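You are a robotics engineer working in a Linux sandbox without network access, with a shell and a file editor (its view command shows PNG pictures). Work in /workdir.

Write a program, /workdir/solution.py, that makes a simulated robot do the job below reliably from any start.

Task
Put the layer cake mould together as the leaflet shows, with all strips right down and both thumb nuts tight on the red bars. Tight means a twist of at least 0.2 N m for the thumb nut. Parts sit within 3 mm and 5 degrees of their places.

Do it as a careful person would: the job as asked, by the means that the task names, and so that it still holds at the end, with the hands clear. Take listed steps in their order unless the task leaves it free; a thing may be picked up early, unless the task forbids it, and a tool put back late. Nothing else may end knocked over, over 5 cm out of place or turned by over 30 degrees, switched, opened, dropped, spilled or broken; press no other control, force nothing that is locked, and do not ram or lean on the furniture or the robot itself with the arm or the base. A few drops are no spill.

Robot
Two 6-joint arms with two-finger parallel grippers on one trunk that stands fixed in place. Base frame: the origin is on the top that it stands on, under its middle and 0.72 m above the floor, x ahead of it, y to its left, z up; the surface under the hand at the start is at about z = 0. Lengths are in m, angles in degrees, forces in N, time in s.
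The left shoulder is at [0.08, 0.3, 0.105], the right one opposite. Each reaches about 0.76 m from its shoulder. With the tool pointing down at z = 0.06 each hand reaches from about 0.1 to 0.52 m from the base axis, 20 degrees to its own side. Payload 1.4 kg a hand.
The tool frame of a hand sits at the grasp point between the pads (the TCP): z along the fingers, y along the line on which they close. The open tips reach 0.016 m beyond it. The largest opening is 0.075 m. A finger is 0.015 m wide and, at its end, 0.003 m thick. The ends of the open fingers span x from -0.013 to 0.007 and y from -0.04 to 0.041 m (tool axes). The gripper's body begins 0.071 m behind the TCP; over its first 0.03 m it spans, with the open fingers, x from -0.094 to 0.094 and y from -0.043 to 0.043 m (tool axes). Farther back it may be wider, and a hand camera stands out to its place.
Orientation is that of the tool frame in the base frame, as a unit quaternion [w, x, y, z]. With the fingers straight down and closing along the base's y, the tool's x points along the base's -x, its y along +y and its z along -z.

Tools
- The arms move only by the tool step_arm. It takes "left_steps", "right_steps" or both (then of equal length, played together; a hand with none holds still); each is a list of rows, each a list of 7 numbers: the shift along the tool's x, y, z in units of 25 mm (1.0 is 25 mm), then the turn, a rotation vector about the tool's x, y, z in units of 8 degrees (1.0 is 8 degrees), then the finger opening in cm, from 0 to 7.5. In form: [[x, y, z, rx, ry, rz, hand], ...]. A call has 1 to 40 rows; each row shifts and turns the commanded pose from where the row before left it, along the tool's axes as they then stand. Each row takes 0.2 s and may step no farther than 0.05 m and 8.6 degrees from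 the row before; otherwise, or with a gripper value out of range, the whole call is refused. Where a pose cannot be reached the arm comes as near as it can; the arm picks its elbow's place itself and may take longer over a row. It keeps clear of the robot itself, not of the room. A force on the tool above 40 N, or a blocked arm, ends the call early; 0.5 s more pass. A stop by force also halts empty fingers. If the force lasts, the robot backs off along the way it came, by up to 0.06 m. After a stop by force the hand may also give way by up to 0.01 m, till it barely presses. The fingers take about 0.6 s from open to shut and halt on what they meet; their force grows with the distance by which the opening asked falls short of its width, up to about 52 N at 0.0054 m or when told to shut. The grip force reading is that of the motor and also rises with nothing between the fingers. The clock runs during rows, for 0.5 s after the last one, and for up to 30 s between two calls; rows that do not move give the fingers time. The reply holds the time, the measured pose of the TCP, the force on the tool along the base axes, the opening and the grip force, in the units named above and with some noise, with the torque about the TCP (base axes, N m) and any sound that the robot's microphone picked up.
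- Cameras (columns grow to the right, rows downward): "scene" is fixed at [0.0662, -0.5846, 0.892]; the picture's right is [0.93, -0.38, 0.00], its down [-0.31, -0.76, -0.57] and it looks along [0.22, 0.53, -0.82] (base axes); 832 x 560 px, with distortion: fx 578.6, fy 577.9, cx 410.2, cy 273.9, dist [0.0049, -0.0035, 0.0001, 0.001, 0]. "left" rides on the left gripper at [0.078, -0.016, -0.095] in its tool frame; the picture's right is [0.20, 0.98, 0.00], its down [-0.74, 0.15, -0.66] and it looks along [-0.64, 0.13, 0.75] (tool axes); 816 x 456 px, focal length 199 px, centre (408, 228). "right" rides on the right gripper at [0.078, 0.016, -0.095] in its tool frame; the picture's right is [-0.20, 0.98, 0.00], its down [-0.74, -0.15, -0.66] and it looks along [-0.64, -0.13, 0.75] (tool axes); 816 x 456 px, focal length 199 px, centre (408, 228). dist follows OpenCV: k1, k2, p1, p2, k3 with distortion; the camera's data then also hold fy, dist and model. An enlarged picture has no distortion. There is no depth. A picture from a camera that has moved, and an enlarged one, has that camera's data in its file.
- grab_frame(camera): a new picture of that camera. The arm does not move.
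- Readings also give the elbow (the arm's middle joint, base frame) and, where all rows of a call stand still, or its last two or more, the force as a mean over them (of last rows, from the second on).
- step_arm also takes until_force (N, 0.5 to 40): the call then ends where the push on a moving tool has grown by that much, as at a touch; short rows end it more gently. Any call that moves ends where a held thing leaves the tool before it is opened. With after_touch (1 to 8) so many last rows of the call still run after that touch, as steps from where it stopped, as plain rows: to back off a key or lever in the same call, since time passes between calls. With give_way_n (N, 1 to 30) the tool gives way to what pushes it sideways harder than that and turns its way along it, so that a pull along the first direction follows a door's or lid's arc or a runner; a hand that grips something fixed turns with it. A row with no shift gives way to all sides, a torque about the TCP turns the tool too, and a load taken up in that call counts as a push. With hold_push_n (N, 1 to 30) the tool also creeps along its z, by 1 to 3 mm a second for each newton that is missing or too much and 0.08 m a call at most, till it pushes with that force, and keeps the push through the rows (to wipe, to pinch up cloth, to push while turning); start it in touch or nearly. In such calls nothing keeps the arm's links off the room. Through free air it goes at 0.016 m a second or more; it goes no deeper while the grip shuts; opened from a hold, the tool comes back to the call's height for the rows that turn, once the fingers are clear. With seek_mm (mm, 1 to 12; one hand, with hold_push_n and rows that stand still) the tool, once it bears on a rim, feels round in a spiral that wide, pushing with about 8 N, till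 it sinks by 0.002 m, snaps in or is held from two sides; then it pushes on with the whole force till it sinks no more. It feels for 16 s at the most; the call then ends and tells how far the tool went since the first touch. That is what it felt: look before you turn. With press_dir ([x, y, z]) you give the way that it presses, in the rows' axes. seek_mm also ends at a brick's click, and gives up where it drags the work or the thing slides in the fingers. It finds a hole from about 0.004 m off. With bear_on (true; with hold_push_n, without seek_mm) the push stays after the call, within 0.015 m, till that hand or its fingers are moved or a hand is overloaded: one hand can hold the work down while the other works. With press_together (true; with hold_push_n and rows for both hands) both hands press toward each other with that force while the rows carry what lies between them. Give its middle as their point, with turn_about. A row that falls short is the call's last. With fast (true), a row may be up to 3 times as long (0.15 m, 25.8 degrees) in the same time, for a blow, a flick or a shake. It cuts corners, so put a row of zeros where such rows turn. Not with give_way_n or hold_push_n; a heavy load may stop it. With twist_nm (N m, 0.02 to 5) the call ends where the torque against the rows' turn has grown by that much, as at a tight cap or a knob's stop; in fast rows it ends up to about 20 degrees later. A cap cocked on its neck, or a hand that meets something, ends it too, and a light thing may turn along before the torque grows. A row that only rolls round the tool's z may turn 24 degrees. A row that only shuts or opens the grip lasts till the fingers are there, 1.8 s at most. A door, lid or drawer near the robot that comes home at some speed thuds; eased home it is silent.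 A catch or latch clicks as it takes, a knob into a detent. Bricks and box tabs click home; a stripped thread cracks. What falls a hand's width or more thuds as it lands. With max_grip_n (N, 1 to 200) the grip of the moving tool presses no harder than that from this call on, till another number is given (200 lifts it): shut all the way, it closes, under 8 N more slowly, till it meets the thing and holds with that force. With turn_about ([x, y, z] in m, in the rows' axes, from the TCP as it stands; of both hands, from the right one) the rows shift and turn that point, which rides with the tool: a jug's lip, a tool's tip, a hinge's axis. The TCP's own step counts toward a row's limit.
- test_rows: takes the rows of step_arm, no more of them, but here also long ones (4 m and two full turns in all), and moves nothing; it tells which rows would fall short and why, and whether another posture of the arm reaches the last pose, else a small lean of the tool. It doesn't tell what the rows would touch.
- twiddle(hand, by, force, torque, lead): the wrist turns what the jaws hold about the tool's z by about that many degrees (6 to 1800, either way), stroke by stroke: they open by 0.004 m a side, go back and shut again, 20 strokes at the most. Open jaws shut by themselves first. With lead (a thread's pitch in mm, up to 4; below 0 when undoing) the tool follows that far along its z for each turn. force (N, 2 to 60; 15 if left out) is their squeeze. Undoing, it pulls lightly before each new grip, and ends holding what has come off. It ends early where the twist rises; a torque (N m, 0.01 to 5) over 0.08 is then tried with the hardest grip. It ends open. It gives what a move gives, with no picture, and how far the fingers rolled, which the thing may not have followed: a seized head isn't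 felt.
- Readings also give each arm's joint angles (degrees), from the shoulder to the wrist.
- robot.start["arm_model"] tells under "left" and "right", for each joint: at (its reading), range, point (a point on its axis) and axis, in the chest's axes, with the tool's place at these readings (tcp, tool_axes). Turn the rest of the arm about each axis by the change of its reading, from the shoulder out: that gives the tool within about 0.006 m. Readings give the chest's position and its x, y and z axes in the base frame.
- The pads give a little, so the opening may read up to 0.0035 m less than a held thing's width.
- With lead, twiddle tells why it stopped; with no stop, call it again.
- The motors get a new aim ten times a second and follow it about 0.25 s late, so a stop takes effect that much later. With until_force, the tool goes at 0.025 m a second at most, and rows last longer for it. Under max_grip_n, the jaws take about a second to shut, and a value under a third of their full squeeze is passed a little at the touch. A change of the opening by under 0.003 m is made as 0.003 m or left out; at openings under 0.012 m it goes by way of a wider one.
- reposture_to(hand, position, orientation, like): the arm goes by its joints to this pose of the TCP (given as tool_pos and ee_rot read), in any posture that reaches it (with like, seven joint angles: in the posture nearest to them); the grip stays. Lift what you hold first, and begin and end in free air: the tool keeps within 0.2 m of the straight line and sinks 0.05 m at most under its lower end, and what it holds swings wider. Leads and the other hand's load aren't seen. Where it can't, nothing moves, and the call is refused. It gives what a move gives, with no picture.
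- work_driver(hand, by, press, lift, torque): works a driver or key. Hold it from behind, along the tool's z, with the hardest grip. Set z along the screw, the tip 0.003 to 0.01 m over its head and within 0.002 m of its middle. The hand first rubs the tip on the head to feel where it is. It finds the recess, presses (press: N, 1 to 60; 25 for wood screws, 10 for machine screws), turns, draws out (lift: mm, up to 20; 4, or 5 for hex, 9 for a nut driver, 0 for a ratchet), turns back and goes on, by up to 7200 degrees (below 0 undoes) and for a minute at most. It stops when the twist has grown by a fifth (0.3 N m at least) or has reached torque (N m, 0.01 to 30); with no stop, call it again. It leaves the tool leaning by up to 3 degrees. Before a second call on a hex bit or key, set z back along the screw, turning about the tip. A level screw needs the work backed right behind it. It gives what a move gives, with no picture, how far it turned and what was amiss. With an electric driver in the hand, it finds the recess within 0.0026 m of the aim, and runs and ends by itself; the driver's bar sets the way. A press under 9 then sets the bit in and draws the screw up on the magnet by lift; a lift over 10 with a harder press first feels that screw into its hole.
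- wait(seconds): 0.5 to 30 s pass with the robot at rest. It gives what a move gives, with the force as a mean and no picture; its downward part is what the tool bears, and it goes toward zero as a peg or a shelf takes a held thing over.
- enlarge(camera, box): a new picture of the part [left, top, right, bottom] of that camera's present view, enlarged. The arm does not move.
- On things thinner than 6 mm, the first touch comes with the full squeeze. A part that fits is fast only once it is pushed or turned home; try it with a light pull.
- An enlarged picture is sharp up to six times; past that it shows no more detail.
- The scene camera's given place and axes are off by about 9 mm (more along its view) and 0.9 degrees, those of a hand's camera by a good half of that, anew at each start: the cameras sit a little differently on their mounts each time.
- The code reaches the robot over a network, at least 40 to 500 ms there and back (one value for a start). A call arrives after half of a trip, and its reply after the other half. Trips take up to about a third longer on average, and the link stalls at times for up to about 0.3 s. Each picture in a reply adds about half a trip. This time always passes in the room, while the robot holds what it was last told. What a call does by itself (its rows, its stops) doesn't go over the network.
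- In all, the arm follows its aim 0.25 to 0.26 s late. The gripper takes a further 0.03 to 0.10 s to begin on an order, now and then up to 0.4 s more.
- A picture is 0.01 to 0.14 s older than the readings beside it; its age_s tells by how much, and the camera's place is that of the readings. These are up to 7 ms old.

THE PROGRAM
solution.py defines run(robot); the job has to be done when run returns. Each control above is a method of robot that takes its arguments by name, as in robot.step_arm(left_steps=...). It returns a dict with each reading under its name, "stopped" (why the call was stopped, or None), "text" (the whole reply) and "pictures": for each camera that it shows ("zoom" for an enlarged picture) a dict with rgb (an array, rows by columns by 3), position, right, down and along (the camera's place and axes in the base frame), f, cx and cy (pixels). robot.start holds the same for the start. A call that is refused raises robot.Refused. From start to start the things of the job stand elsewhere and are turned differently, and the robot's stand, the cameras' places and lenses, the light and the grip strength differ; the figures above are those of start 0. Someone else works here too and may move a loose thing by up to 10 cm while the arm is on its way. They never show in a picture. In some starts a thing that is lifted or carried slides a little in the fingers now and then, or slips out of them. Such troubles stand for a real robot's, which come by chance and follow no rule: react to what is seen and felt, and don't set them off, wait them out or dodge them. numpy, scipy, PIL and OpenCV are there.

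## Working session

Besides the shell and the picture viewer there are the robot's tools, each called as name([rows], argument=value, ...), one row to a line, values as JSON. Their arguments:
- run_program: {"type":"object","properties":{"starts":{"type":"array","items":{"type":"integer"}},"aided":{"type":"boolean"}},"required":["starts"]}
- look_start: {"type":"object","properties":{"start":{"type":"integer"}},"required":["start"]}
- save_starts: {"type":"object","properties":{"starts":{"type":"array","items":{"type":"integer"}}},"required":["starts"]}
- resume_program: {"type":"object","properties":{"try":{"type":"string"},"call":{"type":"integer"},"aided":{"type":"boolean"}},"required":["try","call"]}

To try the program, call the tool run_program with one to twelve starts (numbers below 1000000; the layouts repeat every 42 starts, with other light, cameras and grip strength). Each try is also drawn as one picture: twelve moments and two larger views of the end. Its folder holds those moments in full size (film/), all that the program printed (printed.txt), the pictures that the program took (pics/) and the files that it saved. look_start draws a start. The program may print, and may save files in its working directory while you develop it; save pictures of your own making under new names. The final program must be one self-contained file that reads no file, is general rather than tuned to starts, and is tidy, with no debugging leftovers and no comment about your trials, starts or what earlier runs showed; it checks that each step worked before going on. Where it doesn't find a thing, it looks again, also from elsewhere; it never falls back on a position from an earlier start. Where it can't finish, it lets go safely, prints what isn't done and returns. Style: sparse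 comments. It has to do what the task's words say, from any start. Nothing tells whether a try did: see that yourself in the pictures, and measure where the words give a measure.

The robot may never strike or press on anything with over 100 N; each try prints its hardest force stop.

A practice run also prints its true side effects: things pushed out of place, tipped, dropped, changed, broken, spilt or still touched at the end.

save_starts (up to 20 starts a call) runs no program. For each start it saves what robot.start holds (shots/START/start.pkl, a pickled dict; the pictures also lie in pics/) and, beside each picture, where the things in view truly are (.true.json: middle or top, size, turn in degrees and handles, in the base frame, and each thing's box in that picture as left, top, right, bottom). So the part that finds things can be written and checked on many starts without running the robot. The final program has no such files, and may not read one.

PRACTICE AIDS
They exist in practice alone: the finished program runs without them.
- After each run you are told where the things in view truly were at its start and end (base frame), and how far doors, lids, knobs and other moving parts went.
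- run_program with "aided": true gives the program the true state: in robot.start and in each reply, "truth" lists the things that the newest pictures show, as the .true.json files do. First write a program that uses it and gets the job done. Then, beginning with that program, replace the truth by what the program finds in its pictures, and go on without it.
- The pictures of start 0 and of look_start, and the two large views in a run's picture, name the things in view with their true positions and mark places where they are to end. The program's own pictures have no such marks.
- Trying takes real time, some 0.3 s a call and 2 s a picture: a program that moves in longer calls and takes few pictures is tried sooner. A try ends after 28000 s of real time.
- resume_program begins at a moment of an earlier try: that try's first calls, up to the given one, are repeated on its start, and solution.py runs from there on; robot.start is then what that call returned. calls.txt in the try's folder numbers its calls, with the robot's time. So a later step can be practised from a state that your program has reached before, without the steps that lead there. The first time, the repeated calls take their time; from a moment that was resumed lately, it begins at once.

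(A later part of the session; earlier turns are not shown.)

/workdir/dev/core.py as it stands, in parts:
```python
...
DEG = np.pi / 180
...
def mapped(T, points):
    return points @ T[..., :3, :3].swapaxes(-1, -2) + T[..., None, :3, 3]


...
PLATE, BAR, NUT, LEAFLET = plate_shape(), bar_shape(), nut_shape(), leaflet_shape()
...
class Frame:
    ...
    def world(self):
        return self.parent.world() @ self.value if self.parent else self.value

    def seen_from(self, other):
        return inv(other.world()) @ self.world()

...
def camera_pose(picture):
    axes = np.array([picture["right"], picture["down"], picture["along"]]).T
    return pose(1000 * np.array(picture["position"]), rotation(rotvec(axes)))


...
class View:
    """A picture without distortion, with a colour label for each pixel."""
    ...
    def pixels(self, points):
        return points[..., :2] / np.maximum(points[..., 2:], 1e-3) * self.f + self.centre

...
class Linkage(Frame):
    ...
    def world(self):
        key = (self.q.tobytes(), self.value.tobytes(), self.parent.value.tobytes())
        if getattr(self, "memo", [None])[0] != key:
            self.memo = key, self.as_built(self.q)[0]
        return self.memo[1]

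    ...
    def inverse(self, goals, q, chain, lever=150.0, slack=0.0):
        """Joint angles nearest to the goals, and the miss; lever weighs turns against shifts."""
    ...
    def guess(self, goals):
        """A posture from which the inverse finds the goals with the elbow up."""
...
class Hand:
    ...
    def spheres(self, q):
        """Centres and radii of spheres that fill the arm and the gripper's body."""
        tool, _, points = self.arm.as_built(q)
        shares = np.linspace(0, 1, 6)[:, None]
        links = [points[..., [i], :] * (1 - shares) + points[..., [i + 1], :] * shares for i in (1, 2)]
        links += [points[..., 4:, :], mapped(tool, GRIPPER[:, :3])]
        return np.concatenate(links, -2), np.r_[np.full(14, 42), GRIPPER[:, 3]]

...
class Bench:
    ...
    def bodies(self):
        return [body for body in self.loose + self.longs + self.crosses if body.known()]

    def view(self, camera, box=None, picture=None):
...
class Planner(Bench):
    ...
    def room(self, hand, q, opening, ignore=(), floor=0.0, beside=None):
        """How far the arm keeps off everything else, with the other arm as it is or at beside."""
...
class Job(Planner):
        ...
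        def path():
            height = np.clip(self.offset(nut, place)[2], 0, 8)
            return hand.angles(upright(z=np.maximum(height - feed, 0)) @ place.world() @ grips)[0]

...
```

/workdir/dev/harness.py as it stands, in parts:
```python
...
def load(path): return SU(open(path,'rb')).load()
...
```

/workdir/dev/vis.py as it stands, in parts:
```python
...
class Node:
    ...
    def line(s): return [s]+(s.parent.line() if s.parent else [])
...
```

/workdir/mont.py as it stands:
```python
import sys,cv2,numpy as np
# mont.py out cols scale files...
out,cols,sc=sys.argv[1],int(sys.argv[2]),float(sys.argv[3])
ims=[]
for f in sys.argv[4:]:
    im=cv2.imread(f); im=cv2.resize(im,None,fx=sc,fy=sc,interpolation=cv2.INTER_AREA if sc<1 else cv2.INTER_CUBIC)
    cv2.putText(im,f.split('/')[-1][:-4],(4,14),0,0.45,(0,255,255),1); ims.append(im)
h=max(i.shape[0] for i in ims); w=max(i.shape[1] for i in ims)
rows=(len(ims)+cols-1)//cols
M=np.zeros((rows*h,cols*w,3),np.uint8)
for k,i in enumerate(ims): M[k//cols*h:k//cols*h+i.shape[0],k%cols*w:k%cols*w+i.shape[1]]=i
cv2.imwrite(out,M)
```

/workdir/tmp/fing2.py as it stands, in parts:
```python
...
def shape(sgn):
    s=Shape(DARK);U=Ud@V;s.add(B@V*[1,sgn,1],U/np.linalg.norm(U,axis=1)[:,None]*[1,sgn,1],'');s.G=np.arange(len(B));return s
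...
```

View /workdir/runs/034_start14/film.png

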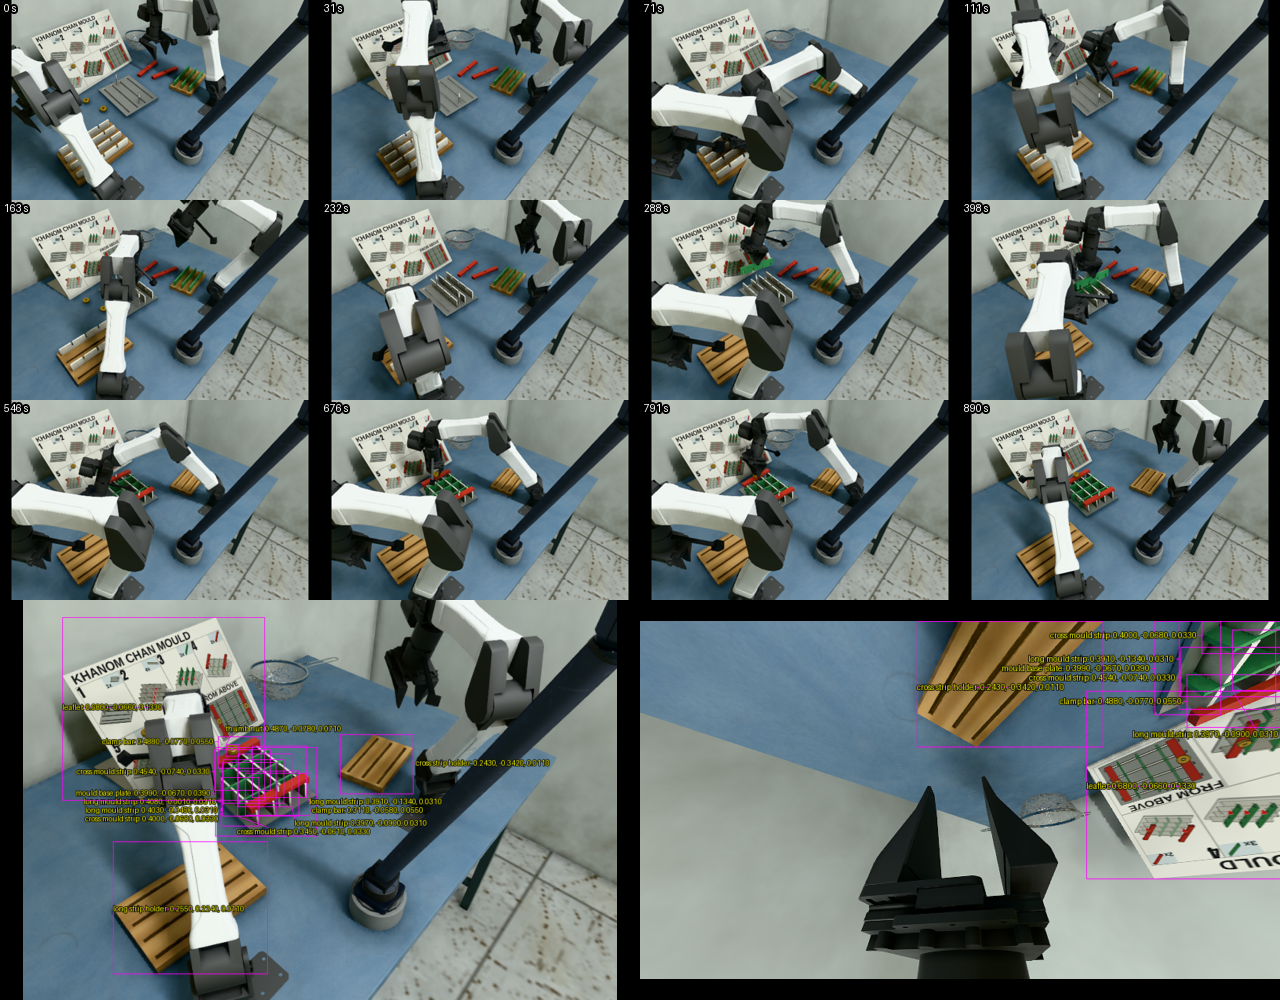

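```bash
cd /workdir/runs/034_start14; awk '$0 ~ /^\[ 48[3-9]|^\[ 49[0-9]/' log.txt | cut -c1-220; ls | grep -E "o04[89]"; ls film | head -30; ls pics | tail -8
```

```text
[ 483  807.9]   follow right miss [ 0.01 -0.45  0.99 -1.12 -0.01  0.79] [ 0.23  0.72 -0.74 -0.46  0.18 -0.51] F [-7.4 -2.  -2.3] gap 44.0
[ 483  807.9] SNAPSHOT install
[ 483  807.9] plan thumb nut 1.47 left lean 10 [-1.7   0.46 19.89] to base plate [-88.   0.  63.]
[ 484  812.3]   follow right miss [ 0.05 -0.57  0.53 -1.08  0.07  2.02] [ 2.18  1.03  1.66 -0.92  0.25 -1.44] F [7.4 2.8 3.1] gap 44.0
[ 485  813.9]   swing right [-30. -25. 113.  75.  90.   0.] miss [-0.01  0.26 -0.59  1.36 -0.29 -0.  ] sag [0. 0. 0. 0. 0. 0.]
[ 486  815.1]   follow right miss [ 0.16 -0.15 -0.06  0.17  0.03 -0.21] [-0.44 -0.28  0.84  0.02  0.05  0.36] F [-2.2  2.4 -3.2] gap 44.0
[ 487  816.8]   swing left [  34.66   41.22   50.     78.    101.29 -101.78] miss [-0.61  0.49 -1.    1.31 -0.02 -0.38] sag [0. 0. 0. 0. 0. 0.]
[ 488  817.9]   follow left miss [ 0.12 -0.24  0.42 -0.14 -0.03  0.13] [ 1.15  0.63  0.16 -0.02  0.04  0.  ] F [-7.4  3.9 -3.7] gap 20.0
[ 489  817.9]   confirm left thumb nut blur 1.0 sup 0.77 chi 1 moved [-0.13  0.33 -0.01  0.    0.   -0.  ] t0.77/110
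[ 490  821.5]   follow left miss [-0.23  0.34 -0.67  0.04  0.11 -0.09] [-2.51 -1.79  0.11  0.23 -0.14  0.18] F [-3.8  3.4  0.8] gap 44.0
[ 491  821.5]   confirm left thumb nut blur 1.3 sup 0.70 chi 13 moved [-1.18  0.89  0.02 -0.    0.   -0.03] t0.70/107
[ 491  821.5]   settle left [-0.46 -0.73  0.24  0.21 -0.15  0.13]
[ 492  823.7]   follow left miss [-0.07  0.56  0.67 -1.35  0.03  0.06] [ 0.24 -1.25 -7.27  0.1  -0.05  0.14] F [ 5.1 -3.1  8.3] gap 43.8
[ 492  823.7] PRINT Once more, as the fingers don't get down to the thumb nut
[ 492  823.7] SNAPSHOT recover
[ 492  823.7] plan thumb nut 1.43 left lean 10 [-1.7   0.46 19.89] to base plate [-88.   0.  63.]
[ 493  827.1]   follow left miss [ 0.36 -0.76  1.4  -0.69  0.03  0.22] [ 3.07  1.23  0.33  0.1  -0.01 -0.13] F [ 1.9 -1.8 -0.6] gap 44.0
[ 494  828.0]   swing left [  34.83   41.28   50.     78.    101.23 -100.87] miss [ 0.03 -0.42  0.32 -0.37  0.12 -0.06] sag [0. 0. 0. 0. 0. 0.]
[ 495  829.3]   follow left miss [ 0.02 -0.42  0.32 -0.38  0.13 -0.06] [-0.59 -0.64  2.03  0.45 -0.19 -0.01] F [ 5.3 -3.7  2.4] gap 44.0
[ 496  829.3]   confirm left thumb nut blur 0.9 sup 0.76 chi 5 moved [-0.59 -0.56 -0.01  0.    0.   -0.  ] t0.76/111
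[ 497  832.8]   follow left miss [-0.12  0.08 -0.07 -0.21  0.18 -0.26] [-1.56 -0.92 -0.28  0.16 -0.2  -0.11] F [0.1 0.1 0.7] gap 44.0
[ 498  832.8]   confirm left thumb nut blur 1.1 sup 0.73 chi 3 moved [ 0.01  0.8  -0.    0.    0.    0.01] t0.73/107
[ 498  832.8]   settle left [-1.43  0.51 -0.47  0.13 -0.2  -0.12]
[ 499  835.0]   follow left miss [ 0.02  0.62  0.67 -0.94  0.08 -0.03] [ 1.13  0.16 -7.64 -0.35 -0.03 -0.1 ] F [ 4.6 -3.1  7. ] gap 43.8
[ 499  835.0] PRINT Once more, as the fingers don't get down to the thumb nut
[ 499  835.0] SNAPSHOT recover
[ 499  835.0] plan thumb nut 1.42 left lean 10 [-1.7   0.46 19.89] to base plate [-88.   0.  63.]
o0489_thumbnut.jpg
o0491_thumbnut.jpg
o0496_thumbnut.jpg
o0498_thumbnut.jpg
00_0s.png
01_31s.png
02_71s.png
03_111s.png
04_163s.png
05_232s.png
06_288s.png
07_398s.png
08_546s.png
09_676s.png
10_791s.png
11_890s.png
577_left.json
577_left.png
580_left.json
580_left.png
585_left.json
585_left.png
587_left.json
587_left.png
```

```bash
cd /workdir/runs/034_start14; python /workdir/mont.py /workdir/tmp/m.png 2 0.75 o0489_thumbnut.jpg o0491_thumbnut.jpg film/11_890s.png pics/587_left.png; grep -A3 "class Hand" /workdir/dev/core.py | head -2; cat > /workdir/tmp/t2.py <<'E'
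import sys; sys.path.insert(0,'/workdir/dev')
import harness as H
from core import *
j=H.load('/workdir/runs/034_start14/state0492.pkl')
h=j.hands[0]
c,r=h.spheres(h.arm.q)
print(h.tool.world(), h.arm.q/DEG)
print(np.c_[c,r][-9:])
for b in j.bodies():
    print(b.shape.name,b.world()[:3,3], j.room(h,h.arm.q,44,set(j.bodies())-{b},-99), mapped(inv(h.tool.world()),mapped(b.world(),np.array([[-80,0,16],[80,0,16]]))).round() if b.shape is BAR else '')
E
python /workdir/tmp/t2.py
```

```text
class Hand:
    """Moves one arm. The command runs ahead of the joints by their sag and their friction."""
[[  0.67   0.73   0.12 500.83]
 [  0.72  -0.68   0.13  84.45]
 [  0.17  -0.    -0.99  26.87]
 [  0.     0.     0.     1.  ]] [  35.11   46.42   62.57   66.16  100.7  -100.91]
[[484.19   9.08 184.05  42.  ]
 [455.77  35.96 148.32  42.  ]
 [457.    37.36 137.46  48.  ]
 [458.58   6.81 108.32  24.  ]
 [426.35  36.76 108.38  24.  ]
 [496.75  39.05 114.96  24.  ]
 [455.73  77.17 115.04  24.  ]
 [506.06  90.1  155.14  25.  ]
 [535.97 122.31 147.61  30.  ]]
base plate [401.19 -77.84   0.24] 45.16318673700211 
long strip holder [250.33 215.     0.19] 111.25966166247103 
cross strip holder [ 244.49 -351.53   -0.12] 111.25966166247103 
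clamp bar [489.41 -87.84  47.12] 23.188022092221043 [[-189.  157.  -70.]
 [ -63.   61.  -48.]]
clamp bar [313.38 -68.31  47.17] 82.54953438332257 [[-293.   14.  -88.]
 [-166.  -81.  -66.]]
thumb nut [488.6  -88.31  62.62] 63.482130628126896 
thumb nut [504.01  85.72  -0.19] 3.9971404158904145 
leaflet [587.77 -77.23   0.  ] 40.410948670530615 
long strip [404.38 -55.74   8.93] 62.26048467897546 
long strip [ 398.69 -100.06    8.79] 100.11604481141516 
long strip [409.38 -10.92   9.03] 35.23615285737209 
long strip [ 393.86 -145.06    8.65] 111.25966166247103 
cross strip [346.87 -71.91  12.57] 67.34425073540957 
cross strip [401.87 -78.33  12.54] 41.95295087836888 
cross strip [456.7  -85.02  12.56] 31.106005727887016 
```

View /workdir/tmp/m.png

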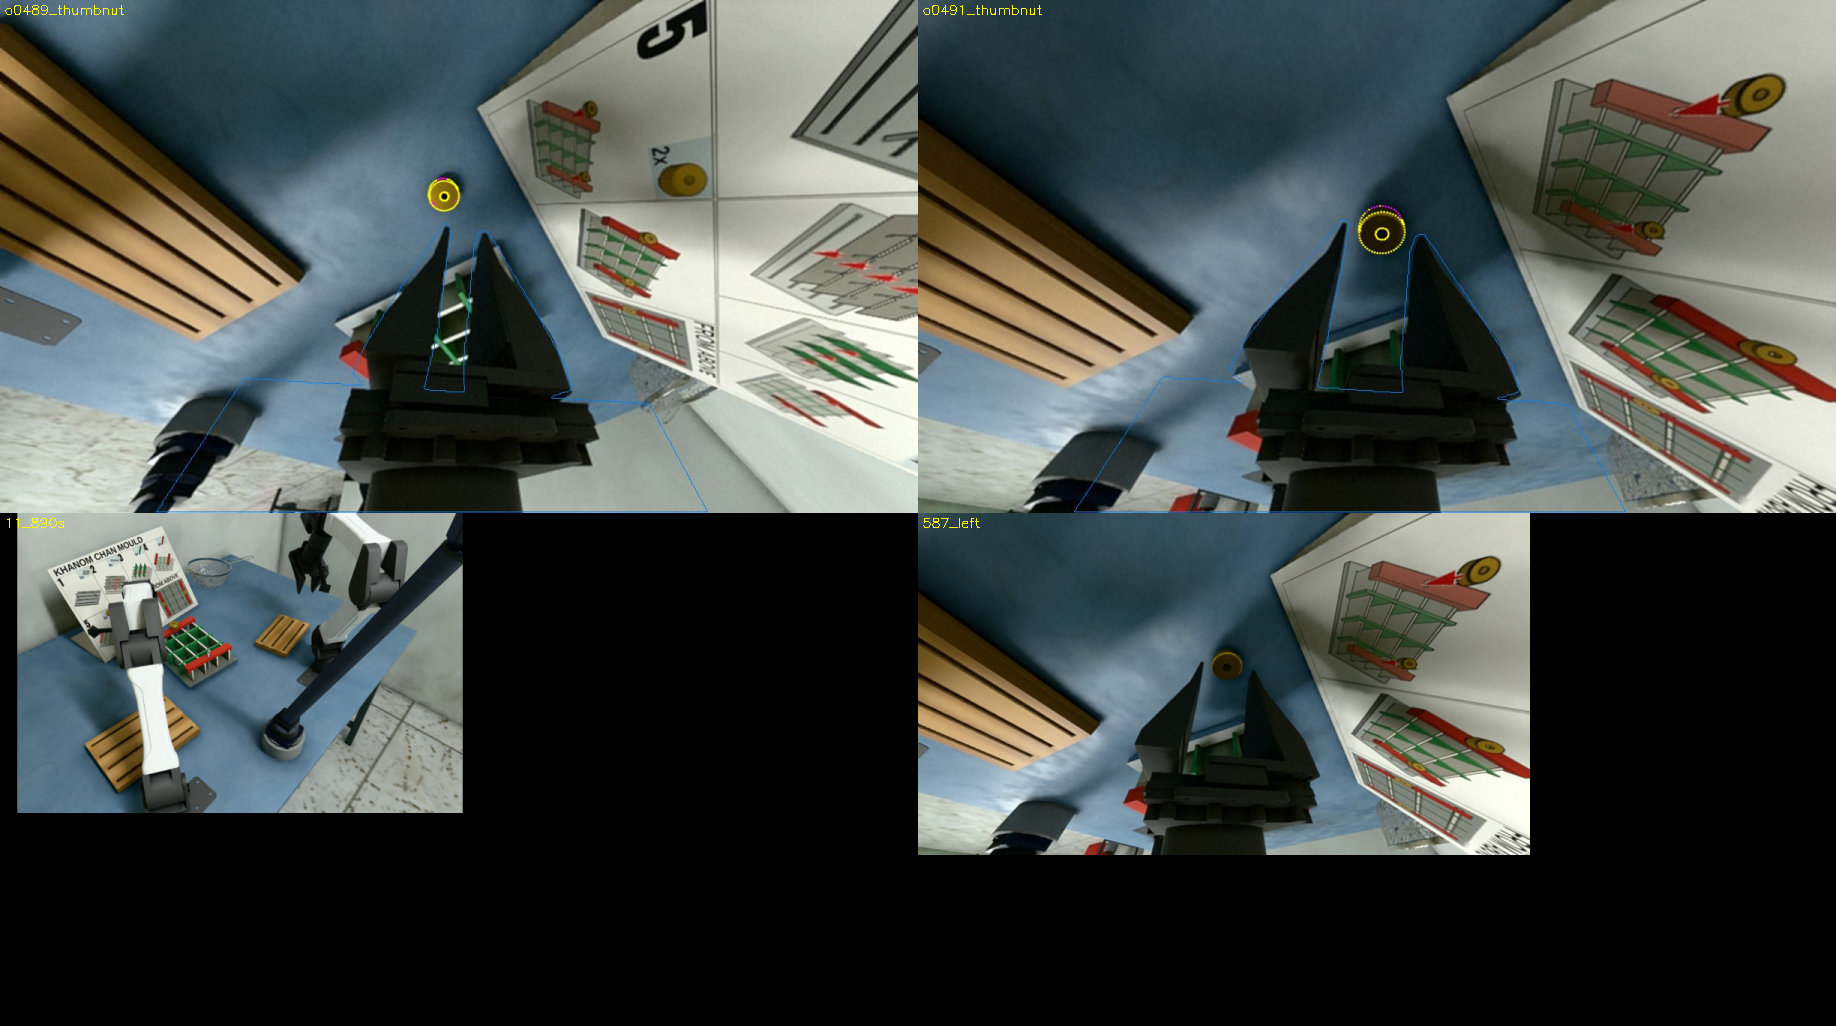

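```bash
cd /workdir/runs/034_start14; grep -E "confirm (left|right) base plate" log.txt | awk '{print $1,$2,$3,$4,$5}' | tail -42 | tr '\n' ';'; ls o03[0-9]*baseplate.jpg | tr '\n' ' '
```

```text
[ 298 459.8] confirm left;[ 302 468.3] confirm right;[ 303 468.3] confirm left;[ 307 474.4] confirm right;[ 308 474.4] confirm left;[ 325 499.8] confirm left;[ 326 499.8] confirm right;[ 327 499.8] confirm left;[ 331 509.4] confirm right;[ 332 509.4] confirm left;[ 336 518.0] confirm right;[ 337 518.0] confirm left;[ 341 524.3] confirm right;[ 342 524.3] confirm left;[ 359 555.3] confirm left;[ 360 555.3] confirm right;[ 361 555.3] confirm left;[ 365 564.9] confirm right;[ 366 564.9] confirm left;[ 369 570.0] confirm right;[ 370 570.0] confirm left;[ 374 576.1] confirm right;[ 375 576.1] confirm left;[ 381 586.2] confirm right;[ 384 591.0] confirm right;[ 390 604.5] confirm right;[ 396 617.8] confirm right;[ 402 631.1] confirm right;[ 408 644.6] confirm right;[ 414 658.1] confirm right;[ 419 668.9] confirm right;[ 424 680.2] confirm right;[ 429 690.9] confirm right;[ 434 701.7] confirm right;[ 439 712.8] confirm right;[ 446 730.6] confirm right;[ 452 744.6] confirm right;[ 457 755.5] confirm right;[ 462 766.2] confirm right;[ 467 777.0] confirm right;[ 472 788.4] confirm right;[ 478 800.2] confirm right;o0302_baseplate.jpg o0303_baseplate.jpg o0307_baseplate.jpg o0308_baseplate.jpg o0325_baseplate.jpg o0326_baseplate.jpg o0327_baseplate.jpg o0331_baseplate.jpg o0332_baseplate.jpg o0336_baseplate.jpg o0337_baseplate.jpg o0341_baseplate.jpg o0342_baseplate.jpg o0359_baseplate.jpg o0360_baseplate.jpg o0361_baseplate.jpg o0365_baseplate.jpg o0366_baseplate.jpg o0369_baseplate.jpg o0370_baseplate.jpg o0374_baseplate.jpg o0375_baseplate.jpg o0381_baseplate.jpg o0384_baseplate.jpg o0390_baseplate.jpg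 o0396_baseplate.jpg 
```

```bash
cd /workdir/runs/034_start14; python /workdir/mont.py /workdir/tmp/m.png 2 0.75 o0325_baseplate.jpg o0359_baseplate.jpg o0370_baseplate.jpg o0337_baseplate.jpg  o0375_baseplate.jpg ../034_start1/film/03*.png
```

```text
(no output)
```

View /workdir/tmp/m.png

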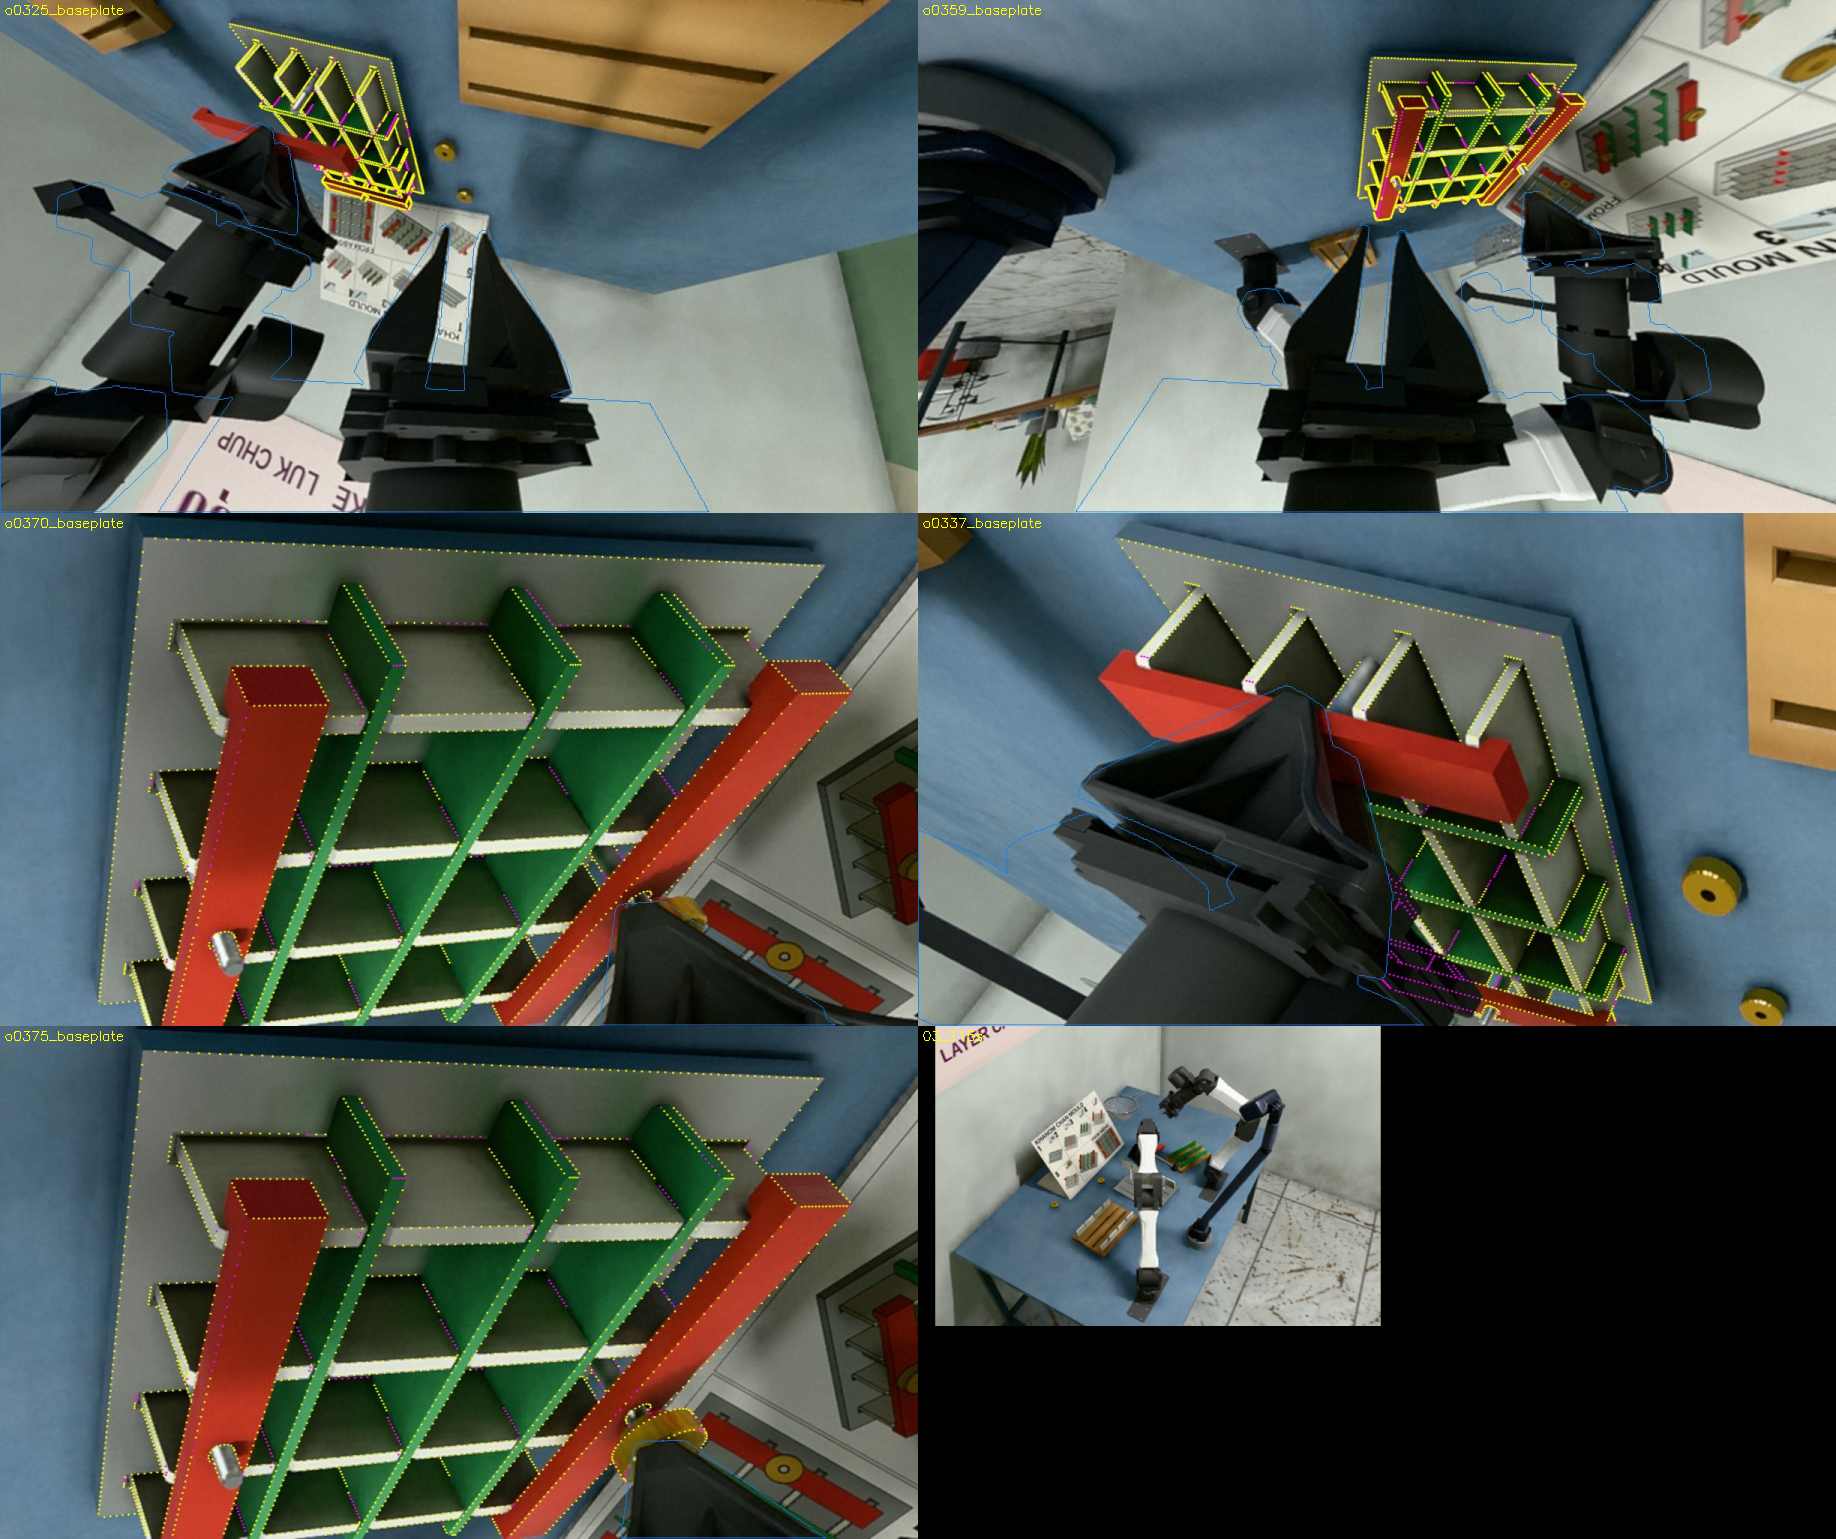

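```bash
cd /workdir/runs/034_start14; ls state*; ls pics | grep png | awk -F_ '$1>360 && $1<440' | tr '\n' ' '; cat pics/$(ls pics | grep json | sed -n 100p); grep -nE "^(32[4-7]|35[8-9]|36[01]) " calls.txt
```

```text
state0037.pkl
state0071.pkl
state0103.pkl
state0136.pkl
state0169.pkl
state0203.pkl
state0237.pkl
state0272.pkl
state0308.pkl
state0342.pkl
state0375.pkl
state0483.pkl
state0492.pkl
state0499.pkl
state0506.pkl
state0513.pkl
state0520.pkl
state0527.pkl
state0534.pkl
368_left.png 369_right.png 370_zoom.png 374_right.png 375_zoom.png 379_right.png 381_zoom.png 385_right.png 386_zoom.png 392_right.png 394_right.png 404_left.png 405_right.png 406_zoom.png 410_right.png 411_zoom.png 414_right.png 415_zoom.png 420_right.png 421_zoom.png 427_right.png 430_right.png 436_right.png {"position": [0.1726, 0.0242, 0.3317], "right": [-0.8123, 0.1796, -0.5548], "down": [-0.0007, 0.951, 0.309], "along": [0.5832, 0.2514, -0.7725], "f": 539.0, "cx": 547.6, "cy": 591.3, "age_s": 0.024}324:324 499.8 s step_arm
325:325 500.0 s grab_frame
326:326 500.9 s grab_frame
327:327 501.6 s enlarge
358:358 555.3 s step_arm
359:359 555.5 s grab_frame
360:360 556.4 s grab_frame
361:361 557.2 s enlarge
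```

```bash
cd /workdir/tmp; cat > t3.py <<'E'
import sys,json; sys.path.insert(0,'/workdir/dev')
import harness as H
from core import *
from PIL import Image
d='/workdir/runs/034_start14/'
def pic(n):
    p=json.load(open(d+'pics/'+n+'.json'));p['rgb']=np.array(Image.open(d+'pics/'+n+'.png').convert('RGB'));return p
def setq(h,p):
    T=camera_pose(p)@inv(h.camera.nominal)
    h.arm.q=h.arm.inverse(T,h.arm.guess(T),h.arm.as_read,slack=1)[0]
def ortho(j,view,hand,y,ax=(0,2)):
    X,Z=np.meshgrid(np.arange(-170,130,.4),np.arange(-260,40,.4))
    P=np.zeros(X.shape+(3,))+y;P[...,ax[0]]=X;P[...,ax[1]]=Z
    uv=view.pixels(mapped(hand.tool.seen_from(view.camera),P.reshape(-1,3))).reshape(X.shape+(2,))
    im=cv2.remap(view.image,uv.astype(np.float32),None,cv2.INTER_CUBIC)
    im=(255*(np.clip(im,0,255)/255)**.55).astype(np.uint8)[:,:,::-1].copy()
    for x in range(-160,130,20): cv2.line(im,(int((x+170)/.4),0),(int((x+170)/.4),750),(0,200,255) if x else (0,0,255),1);cv2.putText(im,str(x),(int((x+170)/.4)-12,745),0,.4,(0,0,255))
    for z in range(-260,40,20): cv2.line(im,(0,int((z+260)/.4)),(750,int((z+260)/.4)),(0,200,255) if z else (0,0,255),1);cv2.putText(im,str(z),(0,int((z+260)/.4)),0,.4,(0,0,255))
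    print(inv(hand.tool.seen_from(view.camera))[:3,3])
    return im
ims=[]
for st,l,r in (('0342','404_left','405_right'),('0308','368_left','369_right')):
    j=H.load(d+f'state{st}.pkl');L,Rr=j.hands
    setq(L,pic(l));setq(Rr,pic(r))
    v=View(L.camera,pic(l))
    ims.append(ortho(j,v,Rr,0))
    ims.append(ortho(j,v,Rr,np.sign(inv(Rr.tool.seen_from(v.camera))[1,3])*30))
cv2.imwrite('m.png',np.vstack([np.hstack(ims[:2]),np.hstack(ims[2:])]))
E
python t3.py
```

```text
[-78.03 333.91 -87.81]
[-78.03 333.91 -87.81]
[-234.    175.07  -86.14]
[-234.    175.07  -86.14]
```

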